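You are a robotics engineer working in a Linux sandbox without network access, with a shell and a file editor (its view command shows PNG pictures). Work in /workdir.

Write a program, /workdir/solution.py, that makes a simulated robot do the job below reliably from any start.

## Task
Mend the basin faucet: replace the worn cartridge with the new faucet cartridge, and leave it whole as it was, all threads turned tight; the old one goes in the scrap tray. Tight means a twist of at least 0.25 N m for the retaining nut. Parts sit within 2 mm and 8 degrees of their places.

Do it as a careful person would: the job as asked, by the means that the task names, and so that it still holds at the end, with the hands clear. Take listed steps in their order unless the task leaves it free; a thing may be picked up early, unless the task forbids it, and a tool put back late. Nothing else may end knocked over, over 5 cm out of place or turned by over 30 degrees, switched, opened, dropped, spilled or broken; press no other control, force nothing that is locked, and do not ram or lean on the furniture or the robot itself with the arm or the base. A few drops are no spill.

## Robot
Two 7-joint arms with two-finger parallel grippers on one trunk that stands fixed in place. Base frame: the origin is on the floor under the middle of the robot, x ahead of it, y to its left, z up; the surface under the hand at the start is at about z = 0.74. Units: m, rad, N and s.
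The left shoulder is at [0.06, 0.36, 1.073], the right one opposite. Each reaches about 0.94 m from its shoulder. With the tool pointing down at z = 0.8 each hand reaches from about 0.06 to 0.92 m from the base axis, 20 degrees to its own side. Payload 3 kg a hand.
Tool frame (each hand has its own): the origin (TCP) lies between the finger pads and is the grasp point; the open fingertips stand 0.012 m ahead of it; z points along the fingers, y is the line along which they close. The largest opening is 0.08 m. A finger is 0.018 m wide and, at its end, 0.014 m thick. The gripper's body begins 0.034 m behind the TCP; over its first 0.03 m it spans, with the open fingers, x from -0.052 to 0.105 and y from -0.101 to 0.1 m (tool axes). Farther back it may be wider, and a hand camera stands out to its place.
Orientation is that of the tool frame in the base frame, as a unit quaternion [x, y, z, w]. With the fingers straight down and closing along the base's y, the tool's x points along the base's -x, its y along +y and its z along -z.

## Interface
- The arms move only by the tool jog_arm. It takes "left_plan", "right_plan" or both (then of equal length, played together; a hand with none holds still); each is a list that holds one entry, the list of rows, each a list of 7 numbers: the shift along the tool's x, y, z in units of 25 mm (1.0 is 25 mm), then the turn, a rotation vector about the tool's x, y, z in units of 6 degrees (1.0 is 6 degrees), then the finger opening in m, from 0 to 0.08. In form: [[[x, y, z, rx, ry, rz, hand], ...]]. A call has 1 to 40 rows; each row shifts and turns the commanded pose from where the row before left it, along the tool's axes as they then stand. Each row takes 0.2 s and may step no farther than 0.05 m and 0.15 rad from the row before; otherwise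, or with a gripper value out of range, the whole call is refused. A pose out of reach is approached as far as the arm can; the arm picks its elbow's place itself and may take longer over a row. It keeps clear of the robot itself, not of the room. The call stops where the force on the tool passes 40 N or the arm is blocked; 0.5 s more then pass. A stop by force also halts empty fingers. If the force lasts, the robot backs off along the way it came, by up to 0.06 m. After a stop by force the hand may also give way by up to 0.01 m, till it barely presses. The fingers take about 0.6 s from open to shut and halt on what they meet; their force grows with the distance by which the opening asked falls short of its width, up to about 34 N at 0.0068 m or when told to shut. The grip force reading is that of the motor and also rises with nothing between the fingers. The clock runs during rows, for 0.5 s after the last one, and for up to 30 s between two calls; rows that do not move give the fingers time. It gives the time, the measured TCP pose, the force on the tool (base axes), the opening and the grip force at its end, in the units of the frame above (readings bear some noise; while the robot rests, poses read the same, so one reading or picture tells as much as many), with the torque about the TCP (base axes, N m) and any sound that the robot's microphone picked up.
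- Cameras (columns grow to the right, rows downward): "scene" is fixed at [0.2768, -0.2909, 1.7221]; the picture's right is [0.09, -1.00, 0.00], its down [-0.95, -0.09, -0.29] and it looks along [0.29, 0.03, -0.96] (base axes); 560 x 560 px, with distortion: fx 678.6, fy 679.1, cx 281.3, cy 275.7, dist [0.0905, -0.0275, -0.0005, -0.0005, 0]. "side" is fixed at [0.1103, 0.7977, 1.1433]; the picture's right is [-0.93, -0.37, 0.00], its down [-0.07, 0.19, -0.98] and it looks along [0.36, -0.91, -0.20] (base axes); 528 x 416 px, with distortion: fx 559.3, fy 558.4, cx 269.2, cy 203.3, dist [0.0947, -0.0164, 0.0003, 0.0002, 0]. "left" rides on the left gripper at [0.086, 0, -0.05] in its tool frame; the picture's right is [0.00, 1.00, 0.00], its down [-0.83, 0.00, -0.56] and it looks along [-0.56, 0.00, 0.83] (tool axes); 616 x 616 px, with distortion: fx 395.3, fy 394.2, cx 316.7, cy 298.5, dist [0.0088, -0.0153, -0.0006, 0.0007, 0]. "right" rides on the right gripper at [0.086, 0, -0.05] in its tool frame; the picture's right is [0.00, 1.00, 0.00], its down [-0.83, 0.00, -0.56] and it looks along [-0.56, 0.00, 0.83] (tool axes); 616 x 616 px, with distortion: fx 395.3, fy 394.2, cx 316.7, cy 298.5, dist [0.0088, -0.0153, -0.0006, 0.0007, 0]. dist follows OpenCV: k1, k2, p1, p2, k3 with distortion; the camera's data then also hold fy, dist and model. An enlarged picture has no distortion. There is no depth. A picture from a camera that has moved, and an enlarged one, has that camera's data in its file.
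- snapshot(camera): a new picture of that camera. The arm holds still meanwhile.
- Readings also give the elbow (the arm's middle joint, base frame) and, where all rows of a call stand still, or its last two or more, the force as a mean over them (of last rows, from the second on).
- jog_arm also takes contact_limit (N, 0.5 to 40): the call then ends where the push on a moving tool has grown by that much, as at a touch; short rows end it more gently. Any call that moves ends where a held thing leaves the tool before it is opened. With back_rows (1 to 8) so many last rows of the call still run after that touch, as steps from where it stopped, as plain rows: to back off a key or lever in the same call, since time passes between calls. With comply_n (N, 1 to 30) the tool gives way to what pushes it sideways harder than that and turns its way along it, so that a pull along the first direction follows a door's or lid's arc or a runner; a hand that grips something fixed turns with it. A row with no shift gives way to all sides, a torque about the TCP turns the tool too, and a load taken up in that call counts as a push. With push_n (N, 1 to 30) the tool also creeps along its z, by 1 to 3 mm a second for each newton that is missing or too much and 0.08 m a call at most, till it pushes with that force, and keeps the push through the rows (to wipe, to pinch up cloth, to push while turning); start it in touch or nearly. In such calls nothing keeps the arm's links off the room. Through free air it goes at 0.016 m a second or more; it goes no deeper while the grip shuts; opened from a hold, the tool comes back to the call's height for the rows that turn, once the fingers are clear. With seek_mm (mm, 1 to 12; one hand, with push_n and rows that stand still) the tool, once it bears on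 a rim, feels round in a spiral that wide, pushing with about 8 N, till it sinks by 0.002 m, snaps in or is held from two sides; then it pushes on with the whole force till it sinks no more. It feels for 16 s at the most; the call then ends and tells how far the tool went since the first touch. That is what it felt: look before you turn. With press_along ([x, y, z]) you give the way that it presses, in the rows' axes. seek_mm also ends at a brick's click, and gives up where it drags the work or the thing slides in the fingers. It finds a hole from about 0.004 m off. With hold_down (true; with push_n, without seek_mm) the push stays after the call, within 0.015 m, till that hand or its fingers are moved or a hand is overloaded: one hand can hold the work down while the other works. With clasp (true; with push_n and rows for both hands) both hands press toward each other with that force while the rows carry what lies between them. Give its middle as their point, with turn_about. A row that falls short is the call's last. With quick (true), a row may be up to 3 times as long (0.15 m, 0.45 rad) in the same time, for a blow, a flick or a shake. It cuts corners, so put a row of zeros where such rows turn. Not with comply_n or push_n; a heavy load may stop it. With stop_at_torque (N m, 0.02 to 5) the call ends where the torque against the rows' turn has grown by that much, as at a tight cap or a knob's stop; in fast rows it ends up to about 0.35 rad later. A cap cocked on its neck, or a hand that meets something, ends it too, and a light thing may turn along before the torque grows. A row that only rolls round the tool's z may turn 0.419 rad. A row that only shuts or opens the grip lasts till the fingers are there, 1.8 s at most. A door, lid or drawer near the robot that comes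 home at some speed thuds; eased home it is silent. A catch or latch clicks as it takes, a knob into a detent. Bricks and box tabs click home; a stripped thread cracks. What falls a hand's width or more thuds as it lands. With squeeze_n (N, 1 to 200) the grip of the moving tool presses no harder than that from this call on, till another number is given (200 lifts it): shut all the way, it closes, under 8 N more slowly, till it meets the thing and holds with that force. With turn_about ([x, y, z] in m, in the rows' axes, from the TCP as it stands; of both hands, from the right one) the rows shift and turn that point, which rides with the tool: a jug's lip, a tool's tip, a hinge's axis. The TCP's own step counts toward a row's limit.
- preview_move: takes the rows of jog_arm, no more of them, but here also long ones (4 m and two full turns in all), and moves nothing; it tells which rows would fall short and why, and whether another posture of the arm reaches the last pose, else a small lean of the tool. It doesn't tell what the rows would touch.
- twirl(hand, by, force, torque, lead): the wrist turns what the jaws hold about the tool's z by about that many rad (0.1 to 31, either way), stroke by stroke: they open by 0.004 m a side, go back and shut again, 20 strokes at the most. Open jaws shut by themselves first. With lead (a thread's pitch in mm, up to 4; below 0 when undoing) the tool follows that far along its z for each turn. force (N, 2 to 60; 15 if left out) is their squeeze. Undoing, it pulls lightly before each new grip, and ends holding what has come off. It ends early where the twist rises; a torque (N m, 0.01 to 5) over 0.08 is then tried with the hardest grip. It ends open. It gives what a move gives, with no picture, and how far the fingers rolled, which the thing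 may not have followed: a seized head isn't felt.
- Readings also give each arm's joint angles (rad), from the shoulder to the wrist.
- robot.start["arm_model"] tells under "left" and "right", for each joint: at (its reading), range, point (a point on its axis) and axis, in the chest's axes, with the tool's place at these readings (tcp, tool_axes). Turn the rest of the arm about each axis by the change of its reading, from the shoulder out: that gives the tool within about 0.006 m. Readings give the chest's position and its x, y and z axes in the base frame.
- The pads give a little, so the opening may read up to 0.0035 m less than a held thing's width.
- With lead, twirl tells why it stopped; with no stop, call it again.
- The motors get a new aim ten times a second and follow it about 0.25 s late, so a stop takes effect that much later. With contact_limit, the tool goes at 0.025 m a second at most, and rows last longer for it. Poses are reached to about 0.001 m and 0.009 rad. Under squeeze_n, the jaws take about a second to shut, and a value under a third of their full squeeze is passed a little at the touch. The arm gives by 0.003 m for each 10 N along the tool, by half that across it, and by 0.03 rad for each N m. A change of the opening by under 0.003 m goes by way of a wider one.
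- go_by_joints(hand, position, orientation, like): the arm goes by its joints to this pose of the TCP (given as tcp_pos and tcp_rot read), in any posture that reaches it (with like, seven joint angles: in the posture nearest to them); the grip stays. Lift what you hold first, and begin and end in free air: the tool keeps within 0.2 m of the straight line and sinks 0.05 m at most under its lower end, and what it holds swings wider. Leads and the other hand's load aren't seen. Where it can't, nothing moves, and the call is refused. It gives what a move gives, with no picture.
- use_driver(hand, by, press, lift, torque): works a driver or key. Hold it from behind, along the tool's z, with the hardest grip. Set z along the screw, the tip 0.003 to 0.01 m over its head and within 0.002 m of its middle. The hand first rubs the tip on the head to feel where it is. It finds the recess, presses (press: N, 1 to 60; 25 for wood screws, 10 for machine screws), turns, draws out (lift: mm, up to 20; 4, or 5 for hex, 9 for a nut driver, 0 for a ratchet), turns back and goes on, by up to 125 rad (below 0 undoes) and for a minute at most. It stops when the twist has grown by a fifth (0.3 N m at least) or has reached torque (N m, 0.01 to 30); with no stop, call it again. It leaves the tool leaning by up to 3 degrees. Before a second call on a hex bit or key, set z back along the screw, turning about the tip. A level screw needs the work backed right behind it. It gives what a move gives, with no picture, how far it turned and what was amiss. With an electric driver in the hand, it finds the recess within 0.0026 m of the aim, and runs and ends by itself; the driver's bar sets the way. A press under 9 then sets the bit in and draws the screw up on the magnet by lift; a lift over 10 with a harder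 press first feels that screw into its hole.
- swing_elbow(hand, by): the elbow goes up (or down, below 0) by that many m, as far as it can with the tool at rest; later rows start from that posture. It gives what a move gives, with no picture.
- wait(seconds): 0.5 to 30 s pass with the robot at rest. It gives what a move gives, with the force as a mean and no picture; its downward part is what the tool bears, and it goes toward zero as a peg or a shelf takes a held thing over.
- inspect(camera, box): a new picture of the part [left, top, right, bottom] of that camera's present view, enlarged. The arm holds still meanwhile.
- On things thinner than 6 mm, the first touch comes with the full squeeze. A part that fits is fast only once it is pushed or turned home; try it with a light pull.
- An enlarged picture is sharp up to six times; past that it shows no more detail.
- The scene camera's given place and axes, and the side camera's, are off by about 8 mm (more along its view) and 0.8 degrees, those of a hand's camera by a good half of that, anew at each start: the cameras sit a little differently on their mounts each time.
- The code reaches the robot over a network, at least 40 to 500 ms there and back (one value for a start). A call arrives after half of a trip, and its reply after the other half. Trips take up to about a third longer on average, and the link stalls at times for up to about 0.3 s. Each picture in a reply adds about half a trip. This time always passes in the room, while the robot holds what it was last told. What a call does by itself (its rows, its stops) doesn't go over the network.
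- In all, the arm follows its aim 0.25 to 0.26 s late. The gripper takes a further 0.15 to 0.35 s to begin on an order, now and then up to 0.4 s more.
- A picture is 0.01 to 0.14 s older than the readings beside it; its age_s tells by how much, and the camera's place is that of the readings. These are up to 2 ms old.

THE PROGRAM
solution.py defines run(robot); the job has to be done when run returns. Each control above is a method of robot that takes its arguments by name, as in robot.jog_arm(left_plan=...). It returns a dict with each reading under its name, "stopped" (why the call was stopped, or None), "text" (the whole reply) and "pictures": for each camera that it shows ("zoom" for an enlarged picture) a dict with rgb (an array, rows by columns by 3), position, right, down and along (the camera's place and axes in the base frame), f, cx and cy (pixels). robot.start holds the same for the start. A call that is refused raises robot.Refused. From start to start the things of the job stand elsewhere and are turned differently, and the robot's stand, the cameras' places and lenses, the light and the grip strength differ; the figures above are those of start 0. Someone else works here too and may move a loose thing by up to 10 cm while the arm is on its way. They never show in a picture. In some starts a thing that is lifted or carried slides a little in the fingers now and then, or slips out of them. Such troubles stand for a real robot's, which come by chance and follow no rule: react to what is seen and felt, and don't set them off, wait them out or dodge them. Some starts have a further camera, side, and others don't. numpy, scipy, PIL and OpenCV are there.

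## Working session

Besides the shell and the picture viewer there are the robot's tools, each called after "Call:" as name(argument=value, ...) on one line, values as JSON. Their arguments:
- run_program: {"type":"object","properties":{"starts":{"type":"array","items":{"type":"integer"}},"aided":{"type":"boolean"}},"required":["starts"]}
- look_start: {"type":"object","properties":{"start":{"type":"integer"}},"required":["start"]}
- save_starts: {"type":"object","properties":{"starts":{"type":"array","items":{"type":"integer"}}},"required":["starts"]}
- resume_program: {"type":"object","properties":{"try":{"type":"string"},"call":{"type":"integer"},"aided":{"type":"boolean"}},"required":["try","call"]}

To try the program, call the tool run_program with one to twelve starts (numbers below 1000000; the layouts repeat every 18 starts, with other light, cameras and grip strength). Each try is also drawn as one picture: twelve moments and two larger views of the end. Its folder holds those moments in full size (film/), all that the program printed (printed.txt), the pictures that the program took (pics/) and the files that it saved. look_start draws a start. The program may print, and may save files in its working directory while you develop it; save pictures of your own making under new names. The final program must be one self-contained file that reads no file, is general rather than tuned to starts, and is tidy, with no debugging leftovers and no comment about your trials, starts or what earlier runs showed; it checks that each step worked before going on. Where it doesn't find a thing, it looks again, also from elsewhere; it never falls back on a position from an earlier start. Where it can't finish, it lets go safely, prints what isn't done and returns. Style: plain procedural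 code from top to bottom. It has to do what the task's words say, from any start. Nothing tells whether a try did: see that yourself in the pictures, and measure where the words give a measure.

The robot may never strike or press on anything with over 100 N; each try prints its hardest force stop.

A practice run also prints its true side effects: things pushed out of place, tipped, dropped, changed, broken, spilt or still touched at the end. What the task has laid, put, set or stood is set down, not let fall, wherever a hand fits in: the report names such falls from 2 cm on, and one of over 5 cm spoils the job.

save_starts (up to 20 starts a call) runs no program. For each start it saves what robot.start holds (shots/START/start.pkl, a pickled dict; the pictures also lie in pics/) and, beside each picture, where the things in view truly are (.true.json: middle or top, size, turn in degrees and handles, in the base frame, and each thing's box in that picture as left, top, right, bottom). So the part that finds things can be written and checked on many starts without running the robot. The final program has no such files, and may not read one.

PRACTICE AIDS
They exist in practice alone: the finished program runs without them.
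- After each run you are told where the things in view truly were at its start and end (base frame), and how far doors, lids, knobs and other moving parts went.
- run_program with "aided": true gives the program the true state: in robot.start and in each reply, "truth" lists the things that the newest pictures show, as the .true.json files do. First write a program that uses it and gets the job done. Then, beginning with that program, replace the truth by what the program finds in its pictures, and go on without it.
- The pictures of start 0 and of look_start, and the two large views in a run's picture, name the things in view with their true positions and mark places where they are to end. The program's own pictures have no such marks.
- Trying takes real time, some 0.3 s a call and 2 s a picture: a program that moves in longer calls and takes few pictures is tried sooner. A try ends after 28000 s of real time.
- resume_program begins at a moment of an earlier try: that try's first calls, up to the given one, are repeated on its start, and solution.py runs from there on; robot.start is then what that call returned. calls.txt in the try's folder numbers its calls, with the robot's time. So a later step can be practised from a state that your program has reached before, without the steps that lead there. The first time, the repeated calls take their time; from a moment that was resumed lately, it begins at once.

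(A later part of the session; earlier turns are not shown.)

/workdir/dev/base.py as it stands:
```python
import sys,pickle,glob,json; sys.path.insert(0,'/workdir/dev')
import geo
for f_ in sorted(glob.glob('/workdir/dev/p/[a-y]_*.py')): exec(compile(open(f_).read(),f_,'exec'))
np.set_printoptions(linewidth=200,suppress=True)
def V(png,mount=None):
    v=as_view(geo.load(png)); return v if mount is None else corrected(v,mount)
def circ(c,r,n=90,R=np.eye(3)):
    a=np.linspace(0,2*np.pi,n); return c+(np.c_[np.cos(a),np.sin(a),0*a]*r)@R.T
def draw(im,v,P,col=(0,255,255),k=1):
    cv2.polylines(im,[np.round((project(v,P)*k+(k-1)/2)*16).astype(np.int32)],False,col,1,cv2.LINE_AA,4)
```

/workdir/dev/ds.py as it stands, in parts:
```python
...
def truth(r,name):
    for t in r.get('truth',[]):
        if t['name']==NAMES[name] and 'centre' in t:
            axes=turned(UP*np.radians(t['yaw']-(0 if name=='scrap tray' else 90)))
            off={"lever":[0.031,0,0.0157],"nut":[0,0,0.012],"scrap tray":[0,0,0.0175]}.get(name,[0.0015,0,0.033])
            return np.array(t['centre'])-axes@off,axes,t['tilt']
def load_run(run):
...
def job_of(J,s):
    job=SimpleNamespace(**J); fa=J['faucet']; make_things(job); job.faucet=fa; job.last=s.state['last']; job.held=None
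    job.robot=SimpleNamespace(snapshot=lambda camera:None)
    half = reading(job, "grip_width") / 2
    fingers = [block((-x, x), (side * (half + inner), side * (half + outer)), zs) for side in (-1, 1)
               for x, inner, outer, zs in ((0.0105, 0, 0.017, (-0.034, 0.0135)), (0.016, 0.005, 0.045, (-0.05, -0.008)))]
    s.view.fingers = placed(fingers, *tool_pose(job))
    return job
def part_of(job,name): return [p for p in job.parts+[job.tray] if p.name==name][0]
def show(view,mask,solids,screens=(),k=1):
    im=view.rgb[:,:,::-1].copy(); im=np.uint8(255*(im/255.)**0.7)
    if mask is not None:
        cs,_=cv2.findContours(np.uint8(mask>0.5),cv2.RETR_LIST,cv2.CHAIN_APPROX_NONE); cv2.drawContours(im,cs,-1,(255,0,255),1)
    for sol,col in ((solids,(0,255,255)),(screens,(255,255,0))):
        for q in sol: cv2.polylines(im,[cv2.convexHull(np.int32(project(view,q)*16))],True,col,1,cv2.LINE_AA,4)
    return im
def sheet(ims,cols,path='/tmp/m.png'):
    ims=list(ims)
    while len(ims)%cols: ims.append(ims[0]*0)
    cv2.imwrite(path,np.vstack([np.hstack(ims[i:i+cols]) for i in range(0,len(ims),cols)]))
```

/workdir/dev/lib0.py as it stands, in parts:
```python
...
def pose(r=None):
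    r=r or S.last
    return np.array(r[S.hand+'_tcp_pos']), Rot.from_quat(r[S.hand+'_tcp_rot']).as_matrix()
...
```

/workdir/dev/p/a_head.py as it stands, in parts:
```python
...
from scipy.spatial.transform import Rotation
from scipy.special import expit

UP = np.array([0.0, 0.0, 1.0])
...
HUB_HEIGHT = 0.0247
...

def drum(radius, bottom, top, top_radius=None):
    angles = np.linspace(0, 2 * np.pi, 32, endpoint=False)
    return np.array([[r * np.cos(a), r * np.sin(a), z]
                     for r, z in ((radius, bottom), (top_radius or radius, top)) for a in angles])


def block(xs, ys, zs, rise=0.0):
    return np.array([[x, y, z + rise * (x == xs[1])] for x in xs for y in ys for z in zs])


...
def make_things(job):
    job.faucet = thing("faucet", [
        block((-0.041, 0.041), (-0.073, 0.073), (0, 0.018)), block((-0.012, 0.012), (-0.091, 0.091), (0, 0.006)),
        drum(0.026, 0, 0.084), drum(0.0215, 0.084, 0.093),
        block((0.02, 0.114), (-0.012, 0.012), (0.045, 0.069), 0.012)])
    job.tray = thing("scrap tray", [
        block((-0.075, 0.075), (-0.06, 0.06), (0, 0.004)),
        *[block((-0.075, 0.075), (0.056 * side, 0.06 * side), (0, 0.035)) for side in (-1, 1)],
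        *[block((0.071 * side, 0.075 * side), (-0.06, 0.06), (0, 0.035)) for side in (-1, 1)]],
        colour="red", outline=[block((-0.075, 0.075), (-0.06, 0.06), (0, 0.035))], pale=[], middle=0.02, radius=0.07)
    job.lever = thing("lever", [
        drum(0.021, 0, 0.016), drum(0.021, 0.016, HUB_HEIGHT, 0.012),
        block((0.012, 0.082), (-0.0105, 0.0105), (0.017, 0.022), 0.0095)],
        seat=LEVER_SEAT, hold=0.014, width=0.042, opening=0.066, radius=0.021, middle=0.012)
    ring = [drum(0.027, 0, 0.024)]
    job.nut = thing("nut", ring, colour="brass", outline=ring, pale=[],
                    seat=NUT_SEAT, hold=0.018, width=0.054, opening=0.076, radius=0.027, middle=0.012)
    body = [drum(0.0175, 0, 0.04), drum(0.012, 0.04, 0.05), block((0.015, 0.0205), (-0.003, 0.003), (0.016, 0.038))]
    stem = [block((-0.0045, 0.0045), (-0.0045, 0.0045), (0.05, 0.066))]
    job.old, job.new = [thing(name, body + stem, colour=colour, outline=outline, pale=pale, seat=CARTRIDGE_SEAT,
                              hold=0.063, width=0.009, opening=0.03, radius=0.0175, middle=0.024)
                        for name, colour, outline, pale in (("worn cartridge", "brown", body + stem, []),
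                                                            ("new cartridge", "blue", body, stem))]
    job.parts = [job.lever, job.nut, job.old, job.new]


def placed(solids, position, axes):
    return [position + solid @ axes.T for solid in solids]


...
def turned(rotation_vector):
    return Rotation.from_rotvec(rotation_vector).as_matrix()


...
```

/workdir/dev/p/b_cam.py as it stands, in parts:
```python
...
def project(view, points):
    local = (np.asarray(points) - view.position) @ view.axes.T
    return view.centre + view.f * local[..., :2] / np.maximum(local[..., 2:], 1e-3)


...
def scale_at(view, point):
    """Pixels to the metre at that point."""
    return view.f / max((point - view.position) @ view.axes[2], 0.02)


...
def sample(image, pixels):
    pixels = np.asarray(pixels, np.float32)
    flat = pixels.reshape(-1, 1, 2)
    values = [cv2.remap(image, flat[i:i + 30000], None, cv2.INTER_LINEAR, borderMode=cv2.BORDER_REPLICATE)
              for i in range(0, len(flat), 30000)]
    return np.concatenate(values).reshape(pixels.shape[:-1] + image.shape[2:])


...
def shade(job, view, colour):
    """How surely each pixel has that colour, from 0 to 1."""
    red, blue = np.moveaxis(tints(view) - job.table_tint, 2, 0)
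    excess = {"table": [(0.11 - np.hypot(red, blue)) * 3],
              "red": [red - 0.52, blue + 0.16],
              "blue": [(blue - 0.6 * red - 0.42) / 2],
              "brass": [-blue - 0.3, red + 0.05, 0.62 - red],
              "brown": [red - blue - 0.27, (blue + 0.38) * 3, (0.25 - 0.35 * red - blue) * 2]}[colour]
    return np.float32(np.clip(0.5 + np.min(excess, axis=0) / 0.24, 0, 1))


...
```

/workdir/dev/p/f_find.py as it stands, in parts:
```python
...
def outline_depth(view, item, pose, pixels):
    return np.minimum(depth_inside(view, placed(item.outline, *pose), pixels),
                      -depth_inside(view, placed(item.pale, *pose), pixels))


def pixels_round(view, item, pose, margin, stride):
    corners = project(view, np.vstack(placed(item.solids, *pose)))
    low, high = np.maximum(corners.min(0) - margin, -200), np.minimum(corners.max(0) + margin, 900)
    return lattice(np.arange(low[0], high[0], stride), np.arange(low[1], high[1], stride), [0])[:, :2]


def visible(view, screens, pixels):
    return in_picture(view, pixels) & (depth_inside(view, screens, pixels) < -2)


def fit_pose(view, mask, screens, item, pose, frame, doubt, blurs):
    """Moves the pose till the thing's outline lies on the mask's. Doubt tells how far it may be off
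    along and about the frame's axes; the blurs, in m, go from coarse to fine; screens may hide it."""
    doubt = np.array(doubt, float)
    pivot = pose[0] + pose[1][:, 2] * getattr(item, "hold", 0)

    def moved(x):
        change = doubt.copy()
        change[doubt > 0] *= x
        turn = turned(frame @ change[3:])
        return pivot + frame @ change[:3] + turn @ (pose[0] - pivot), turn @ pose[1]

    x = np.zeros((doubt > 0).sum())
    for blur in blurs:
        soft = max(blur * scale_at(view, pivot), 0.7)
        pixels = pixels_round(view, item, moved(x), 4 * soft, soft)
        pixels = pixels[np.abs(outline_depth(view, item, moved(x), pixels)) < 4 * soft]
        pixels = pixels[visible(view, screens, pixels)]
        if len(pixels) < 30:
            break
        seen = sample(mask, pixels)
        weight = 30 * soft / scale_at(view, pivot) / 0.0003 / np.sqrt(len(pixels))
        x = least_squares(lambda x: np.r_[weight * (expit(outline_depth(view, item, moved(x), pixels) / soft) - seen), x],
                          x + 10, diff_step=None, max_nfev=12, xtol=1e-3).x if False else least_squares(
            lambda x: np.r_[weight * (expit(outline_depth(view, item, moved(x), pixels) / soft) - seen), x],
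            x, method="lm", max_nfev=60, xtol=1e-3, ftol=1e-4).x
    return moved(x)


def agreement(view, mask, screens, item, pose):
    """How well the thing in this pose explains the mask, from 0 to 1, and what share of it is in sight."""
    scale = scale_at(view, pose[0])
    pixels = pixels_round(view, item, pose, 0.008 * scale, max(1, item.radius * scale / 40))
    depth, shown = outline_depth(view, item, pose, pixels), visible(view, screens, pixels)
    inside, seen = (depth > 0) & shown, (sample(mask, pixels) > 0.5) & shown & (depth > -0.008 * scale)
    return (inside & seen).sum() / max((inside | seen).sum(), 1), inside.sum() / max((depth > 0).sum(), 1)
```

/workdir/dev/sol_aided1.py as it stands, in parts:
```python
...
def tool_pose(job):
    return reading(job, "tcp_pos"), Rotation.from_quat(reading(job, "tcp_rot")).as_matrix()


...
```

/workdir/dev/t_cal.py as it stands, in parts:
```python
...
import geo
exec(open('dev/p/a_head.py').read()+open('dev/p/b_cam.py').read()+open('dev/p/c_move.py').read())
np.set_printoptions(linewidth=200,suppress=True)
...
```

View /tmp/m.png

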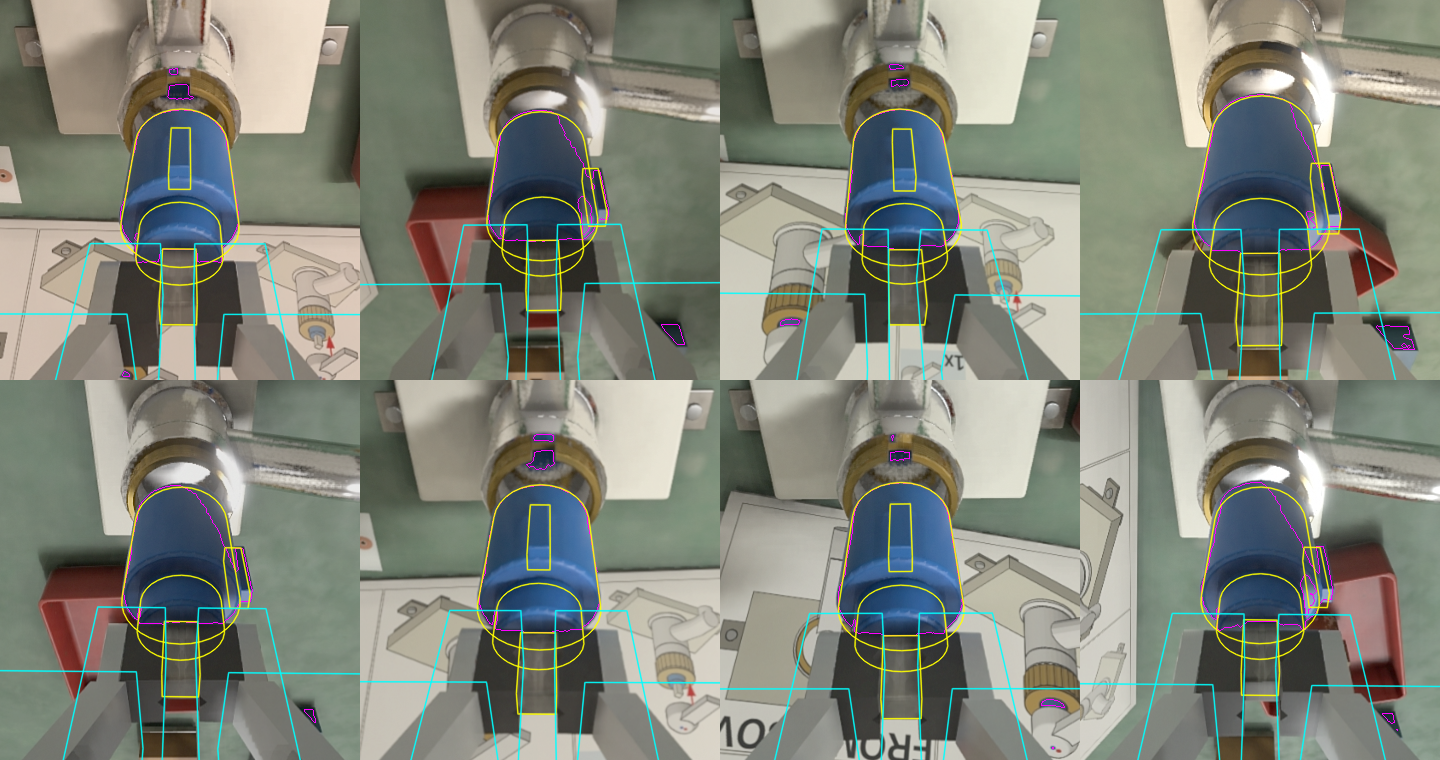

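```bash
cd /workdir; python3 - <<'E'
s=open('dev/p/f_find.py').read()
old=s[s.index('def fit_pose'):s.index('def agreement')]
new='''def edge_points(view, image, screens, item, pose, reach):
    """The sharpest edges of the image within reach of the thing's outline. A mask counts where it falls outward."""
    stride = max(1.0, item.radius * scale_at(view, pose[0]) / 30)
    pixels = pixels_round(view, item, pose, stride, stride)
    depth = outline_depth(view, item, pose, pixels)
    pixels, depth = pixels[np.abs(depth) < stride / 2], depth[np.abs(depth) < stride / 2]
    inward = np.stack([outline_depth(view, item, pose, pixels + nudge) - depth for nudge in 0.1 * np.eye(2)], 1) / 0.1
    steps = np.linspace(-1, 1, 49) * max(reach * scale_at(view, pose[0]), 2.5)
    lines = pixels[:, None] + (steps - depth[:, None])[..., None] * inward[:, None]
    if len(lines) == 0:
        return pixels
    values = sample(image, lines)
    rise = values[:, 6:] - values[:, :-6]
    rise = np.linalg.norm(rise, axis=2) if image.ndim == 3 else rise
    best = rise.argmax(1)
    points = lines[np.arange(len(lines)), best + 3]
    return points[(best > 0) & (best < rise.shape[1] - 1) & (rise.max(1) > 0.2 * np.percentile(rise.max(1), 80))
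                  & visible(view, screens, points)]


def fit_pose(view, mask, screens, item, pose, frame, doubt, reach):
    """Moves the pose till the thing's outline lies on the edges of the mask, then on those of the picture.
    Doubt tells how far it may be off along and about the frame's axes; the screens may hide parts of it."""
    doubt = np.array(doubt, float)
    pivot = pose[0] + pose[1][:, 2] * item.hold

    def moved(x):
        change = doubt.copy()
        change[doubt > 0] *= x
        turn = turned(frame @ change[3:])
        return pivot + frame @ change[:3] + turn @ (pose[0] - pivot), turn @ pose[1]

    def misfit(x, points, allowance):
        errors = outline_depth(view, item, moved(x), points) / scale_at(view, pivot) / allowance
        return np.r_[errors / (1 + errors ** 2) ** 0.25 * allowance / 0.0002 * np.sqrt(30 / len(points)), x]

    x = np.zeros((doubt > 0).sum())
    picture = cv2.GaussianBlur(np.float32(view.rgb), (0, 0), 0.7)
    for image, span in ((mask, reach), (mask, reach), (mask, reach / 2), (mask, 0.003), (picture, 0.001), (picture, 0.0007)):
        points = edge_points(view, image, screens, item, moved(x), span)
        if len(points) > 20:
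            x = least_squares(misfit, x, args=(points, span / 4), method="lm", max_nfev=60, xtol=1e-3, ftol=1e-3).x
    return moved(x)


'''
s=s.replace(old,new); open('dev/p/f_find.py','w').write(s)
s=open('dev/p/b_cam.py').read()
s=s.replace('[(blue - 0.6 * red - 0.42) / 2]','[blue - 0.6 * red - 0.24]'); open('dev/p/b_cam.py','w').write(s)
s=open('dev/p/a_head.py').read()
s=s.replace("from scipy.special import expit\n","").replace("pale=[], middle=0.02, radius=0.07)","pale=[],\n        hold=0, middle=0.02, radius=0.07)"); open('dev/p/a_head.py','w').write(s)
E
cat > dev/t_hand.py <<'E'
exec(open('/workdir/dev/ds.py').read())
import time
ims=[]; R={0:[],1:[]}
for run in sorted(glob.glob('runs/013_*')+glob.glob('runs/017_*')):
    S,J=load_run(run)
    for s in S:
        if s.state['held'] not in sys.argv[1:2] or s.cam!=J['hand'] or s.i<99: continue
        job=job_of(J,s); part=part_of(job,s.state['held']); t=truth(s.reply,part.name)
        p,a=tool_pose(job); mask=shade(job,s.view,part.colour)
        ih=s.state['in_hand']; pose=(p+a@ih[0]+a@[0.002,0,0],a@ih[1])
        t0=time.time()
        f=fit_pose(s.view,mask,s.view.fingers,part,pose,a,[.01,.002,.02,0,.2,0],0.01)
        g=fit_pose(s.view,mask,s.view.fingers,part,(np.r_[f[0][:2],t[0][2]],t[1]),a,[.01,.002,0,0,0,0],0.005)
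        row=np.r_[a.T@(f[0]-t[0])*1000,np.degrees(np.arcsin(f[1][:,2]@a[:,0])),(a.T@(g[0]-t[0])*1000)[:2]]
        R[int(t[0][2]>0.8)].append(row)
        if 'v' in sys.argv: print(run[5:],s.i,'z%.3f'%t[0][2],row.round(1),'(%d)'%t[2],'agree %.2f %.2f'%agreement(s.view,mask,s.view.fingers,part,f),'%.1fs'%(time.time()-t0))
        if len(ims)<6 and s.i>100: 
            u,v=project(s.view,f[0]+UP*part.middle).astype(int); k=3
            big=SimpleNamespace(**vars(s.view)); big.rgb=cv2.resize(s.view.rgb,None,fx=k,fy=k,interpolation=cv2.INTER_CUBIC); big.f*=k; big.centre=(big.centre+.5)*k-.5
            im=show(big,None,placed(part.outline,*f))
            for q in edge_points(s.view,cv2.GaussianBlur(np.float32(s.view.rgb),(0,0),.7),s.view.fingers,part,f,.0007): cv2.circle(im,tuple(np.int32((q+.5)*k)),1,(0,0,255),-1)
            h=85 if part is job.new else 140
            ims.append(cv2.resize(cv2.getRectSubPix(im,(2*h*k,2*h*k),(float(u*k),float(v*k))),(510,510),interpolation=cv2.INTER_AREA))
for k in R: print('table' if k==0 else 'hover',len(R[k]),'mean',np.mean(R[k],0).round(2),'sd',np.std(R[k],0).round(2))
sheet(ims,3)
E
python3 dev/t_hand.py "new cartridge" v
```

```text
013_start2 122 z0.740 [-0.2  0.1 -1.   0.5 -0.8  0.1] (0) agree 0.98 0.78 0.8s
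013_start2 125 z0.841 [ 0.1 -0.4 -1.4  0.5 -0.7 -0.4] (0) agree 0.95 0.85 0.6s
013_start6 120 z0.740 [-0.9  0.4 -0.7 -0.2 -1.4  0.4] (1) agree 0.97 0.78 0.8s
013_start6 123 z0.843 [-0.3 -0.4 -1.7 -0.1 -1.2 -0.2] (0) agree 0.96 0.78 0.6s
017_start0 105 z0.740 [ 0.  -0.1 -0.8  0.4 -0.4 -0.1] (0) agree 0.98 0.77 0.6s
017_start0 108 z0.845 [-0.1 -0.4 -0.4  0.2 -0.3 -0.3] (0) agree 0.98 0.78 0.9s
017_start10 107 z0.740 [-0.1  0.9 -1.2  1.3 -0.6  0.9] (0) agree 0.98 0.79 0.9s
017_start10 110 z0.845 [-1.1 -0.6 -0.1  1.1 -1.  -0.5] (0) agree 0.98 0.78 0.7s
017_start11 102 z0.740 [ 0.1  0.2 -0.2  0.3  0.   0.2] (0) agree 0.97 0.81 0.7s
017_start11 105 z0.846 [-0.2 -0.4 -1.1  1.3 -0.6 -0.5] (0) agree 0.97 0.81 0.6s
017_start12 110 z0.740 [-0.7  0.  -1.2  1.1 -1.2 -0. ] (1) agree 0.90 0.78 0.8s
017_start12 113 z0.843 [-1.1 -0.2  0.   0.4 -1.  -0.4] (0) agree 0.97 0.77 0.6s
017_start13 105 z0.740 [-1.1 -0.5 -1.2  0.6 -1.8 -0.5] (0) agree 0.98 0.77 0.7s
017_start13 108 z0.844 [-1.2 -0.4 -1.2  0.4 -1.7 -0.5] (1) agree 0.98 0.78 0.6s
017_start3 103 z0.740 [ 0.3 -0.5 -0.9  0.6 -0.3 -0.5] (0) agree 0.98 0.78 0.6s
017_start4 104 z0.740 [-1.1  0.3 -1.   0.6 -1.6  0.3] (0) agree 0.98 0.77 1.0s
017_start4 107 z0.841 [-0.8 -0.  -0.2  0.2 -0.9 -0.1] (0) agree 0.95 0.85 0.6s
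017_start5 111 z0.740 [-0.4  0.2 -1.5  0.4 -1.2  0.3] (1) agree 0.97 0.81 0.6s
017_start5 114 z0.846 [-0.   0.2 -0.4 -0.4 -0.5  0.3] (1) agree 0.97 0.82 0.6s
017_start7 104 z0.740 [ 0.6 -1.  -1.6  0.7 -0.3 -0.9] (1) agree 0.97 0.82 0.8s
017_start8 102 z0.740 [-0.1 -0.3 -1.   0.9 -0.6 -0.2] (0) agree 0.98 0.79 0.6s
017_start8 105 z0.834 [ 0.7  0.8  0.6 -0.7  0.2  0.4] (1) agree 0.93 0.95 0.9s
017_start9 106 z0.740 [-1.3 -1.   0.4 -0.5 -1.2 -1. ] (1) agree 0.97 0.79 0.6s
017_start9 109 z0.843 [-1.7 -0.2 -0.5 -0.5 -2.  -0.3] (1) agree 0.97 0.78 0.7s
table 13 mean [-0.38 -0.11 -0.92  0.52 -0.85 -0.09] sd [0.57 0.52 0.52 0.47 0.54 0.52]
hover 11 mean [-0.53 -0.18 -0.59  0.21 -0.87 -0.22] sd [0.67 0.36 0.65 0.6  0.6  0.3 ]
```

View /tmp/m.png

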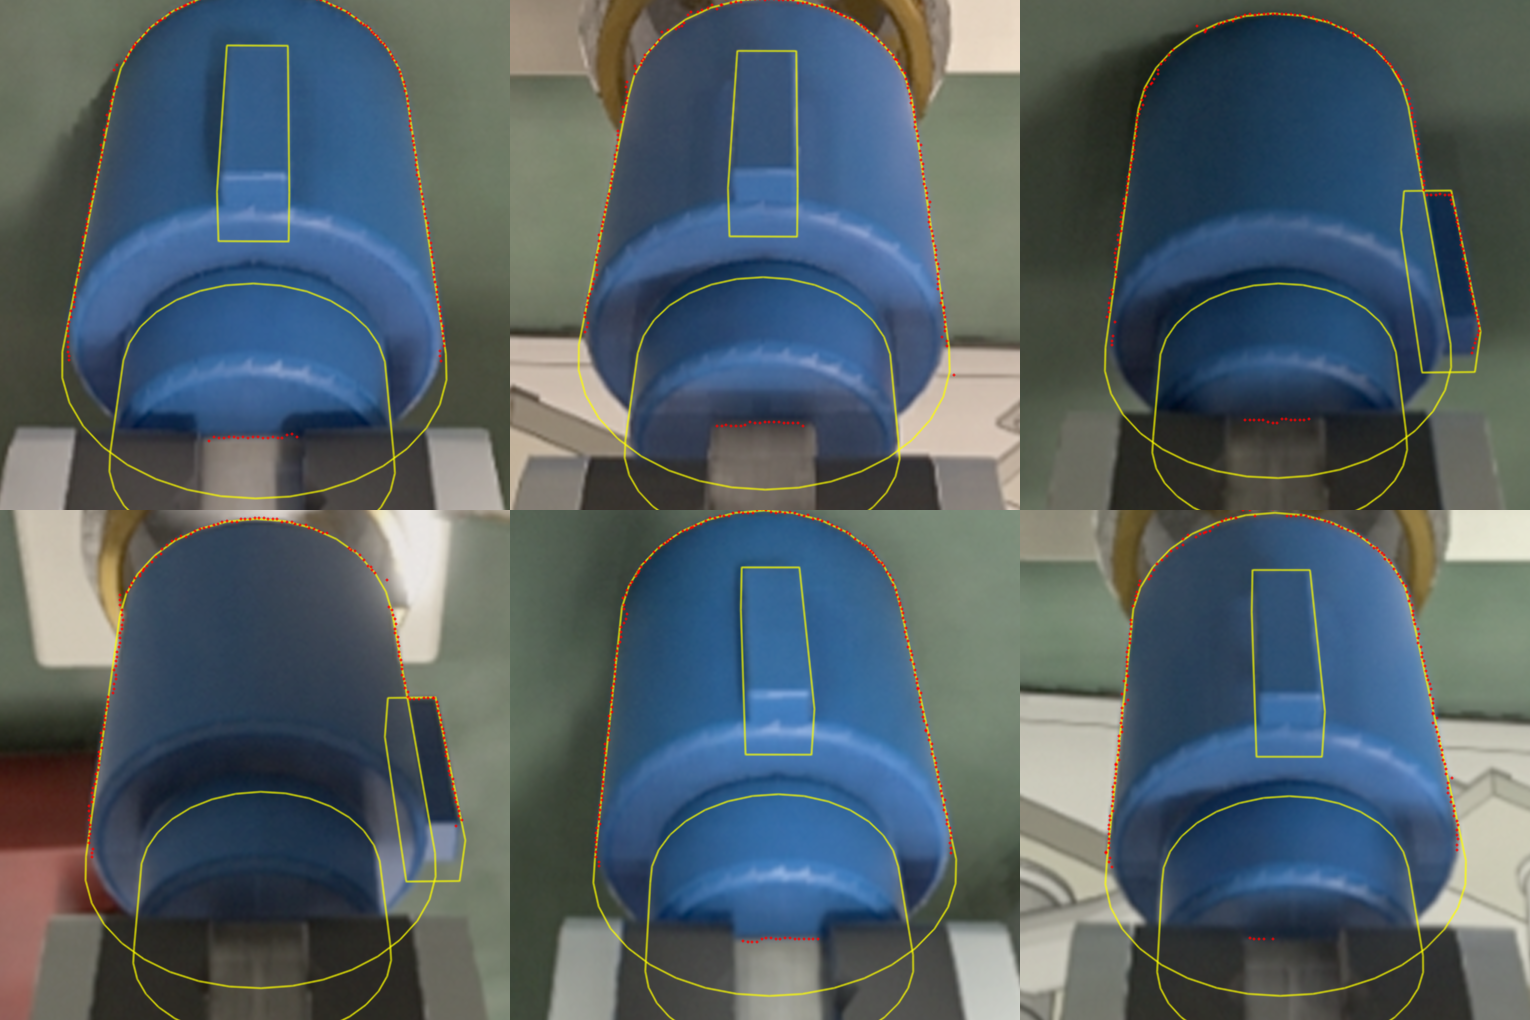

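```bash
cd /workdir; python3 - <<'E'
s=open('dev/p/a_head.py').read()
old=s[s.index('def drum'):s.index('def block')]
new='''def turned_solid(*profile):
    """A round solid through the (radius, height) pairs."""
    angles = np.linspace(0, 2 * np.pi, 32, endpoint=False)
    return np.array([[r * np.cos(a), r * np.sin(a), z] for r, z in profile for a in angles])


def drum(radius, bottom, top, bevel=0.0):
    return turned_solid((radius - bevel, bottom), (radius, bottom + bevel), (radius, top - bevel), (radius - bevel, top))


'''
s=s.replace(old,new)
s=s.replace("drum(0.021, 0, 0.016), drum(0.021, 0.016, HUB_HEIGHT, 0.012),","turned_solid((0.021, 0), (0.021, 0.016), (0.012, HUB_HEIGHT)),")
s=s.replace("body = [drum(0.0175, 0, 0.04), drum(0.012, 0.04, 0.05), block((0.015, 0.0205), (-0.003, 0.003), (0.016, 0.038))]",
"body = [drum(0.0175, 0, 0.038, 0.0008), drum(0.012, 0.036, 0.05, 0.0008),\n            block((0.015, 0.0205), (-0.003, 0.003), (0.016, 0.036))]")
s=s.replace("ring = [drum(0.027, 0, 0.024)]","ring = [drum(0.027, 0, 0.024, 0.0005)]")
open('dev/p/a_head.py','w').write(s)
E
python3 dev/t_hand.py "new cartridge"; python3 dev/t_hand.py nut v
```

```text
table 13 mean [ 0.03 -0.09 -0.69 -0.2  -0.44 -0.08] sd [0.58 0.52 0.51 0.48 0.51 0.53]
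hover 11 mean [-0.27 -0.18 -0.05 -0.52 -0.42 -0.22] sd [0.62 0.37 0.45 0.72 0.59 0.29]
013_start2 137 z0.740 [-0.2 -0.  -0.6  0.3 -1.7  0.1] (0) agree 0.98 0.92 0.4s
013_start2 141 z0.873 [-0.1 -0.3 -0.7  0.1 -1.1 -0.3] (0) agree 0.96 0.92 0.3s
013_start6 137 z0.740 [-1.6 -0.1  0.3 -0.9 -0.5 -0.2] (0) agree 0.98 0.95 0.3s
013_start6 140 z0.873 [-1.5  0.4  0.6  0.  -0.5  0.5] (0) agree 0.97 0.95 0.2s
017_start0 121 z0.740 [-0.1  0.3 -0.   0.7 -0.3  0.3] (0) agree 0.98 0.93 0.3s
017_start0 125 z0.872 [-0.5 -0.3  0.5  0.3  0.4 -0.3] (0) agree 0.97 0.93 0.3s
017_start10 127 z0.740 [ 0.4  0.6 -0.5 -0.1 -0.9  0.6] (0) agree 0.97 0.92 0.4s
017_start10 131 z0.873 [-0.4  0.1 -0.1 -0.5 -0.3  0.1] (0) agree 0.96 0.92 0.3s
017_start11 122 z0.740 [-0.3  0.2 -0.1  0.6 -0.7  0.2] (0) agree 0.98 0.92 0.3s
017_start11 126 z0.871 [-1.1  0.1 -0.   0.3 -1.1  0.1] (0) agree 0.97 0.92 0.3s
017_start12 127 z0.740 [0.2 0.3 0.3 0.1 0.8 0.3] (0) agree 0.98 0.92 0.3s
017_start12 130 z0.870 [-0.4  0.7  0.2 -0.1 -0.   0.7] (0) agree 0.96 0.92 0.3s
017_start13 123 z0.740 [-0.5 -0.3 -0.5  0.1 -1.2 -0.4] (0) agree 0.98 0.93 0.2s
017_start4 120 z0.740 [-0.2  0.4  0.1  0.1 -0.1  0.4] (0) agree 0.98 0.92 0.3s
017_start4 124 z0.873 [-0.7 -0.5  0.2 -0.  -0.4 -0.4] (0) agree 0.97 0.92 0.3s
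017_start5 130 z0.740 [-0.6 -0.6 -0.4  0.4 -1.2 -0.6] (0) agree 0.98 0.92 0.2s
017_start5 134 z0.871 [-1.9  0.1  1.   2.5 -0.5 -0.3] (0) agree 0.96 0.92 0.4s
017_start8 121 z0.740 [ 0.4  0.2 -0.3  0.2 -0.3  0.2] (0) agree 0.98 0.92 0.3s
017_start8 125 z0.859 [-11.7   0.4   6.9  35.4  -0.8   0.4] (0) agree 0.86 1.00 0.4s
017_start9 123 z0.740 [ 0.  -0.6  0.1  0.5  0.1 -0.7] (0) agree 0.97 0.92 0.3s
017_start9 127 z0.873 [-1.  -0.2  0.6 -0.2 -0.3 -0.3] (0) agree 0.96 0.92 0.3s
table 11 mean [-0.25  0.04 -0.15  0.2  -0.54  0.03] sd [0.54 0.39 0.31 0.4  0.65 0.41]
hover 10 mean [-1.94  0.05  0.91  3.79 -0.47  0.01] sd [ 3.31  0.35  2.04 10.58  0.43  0.38]
```

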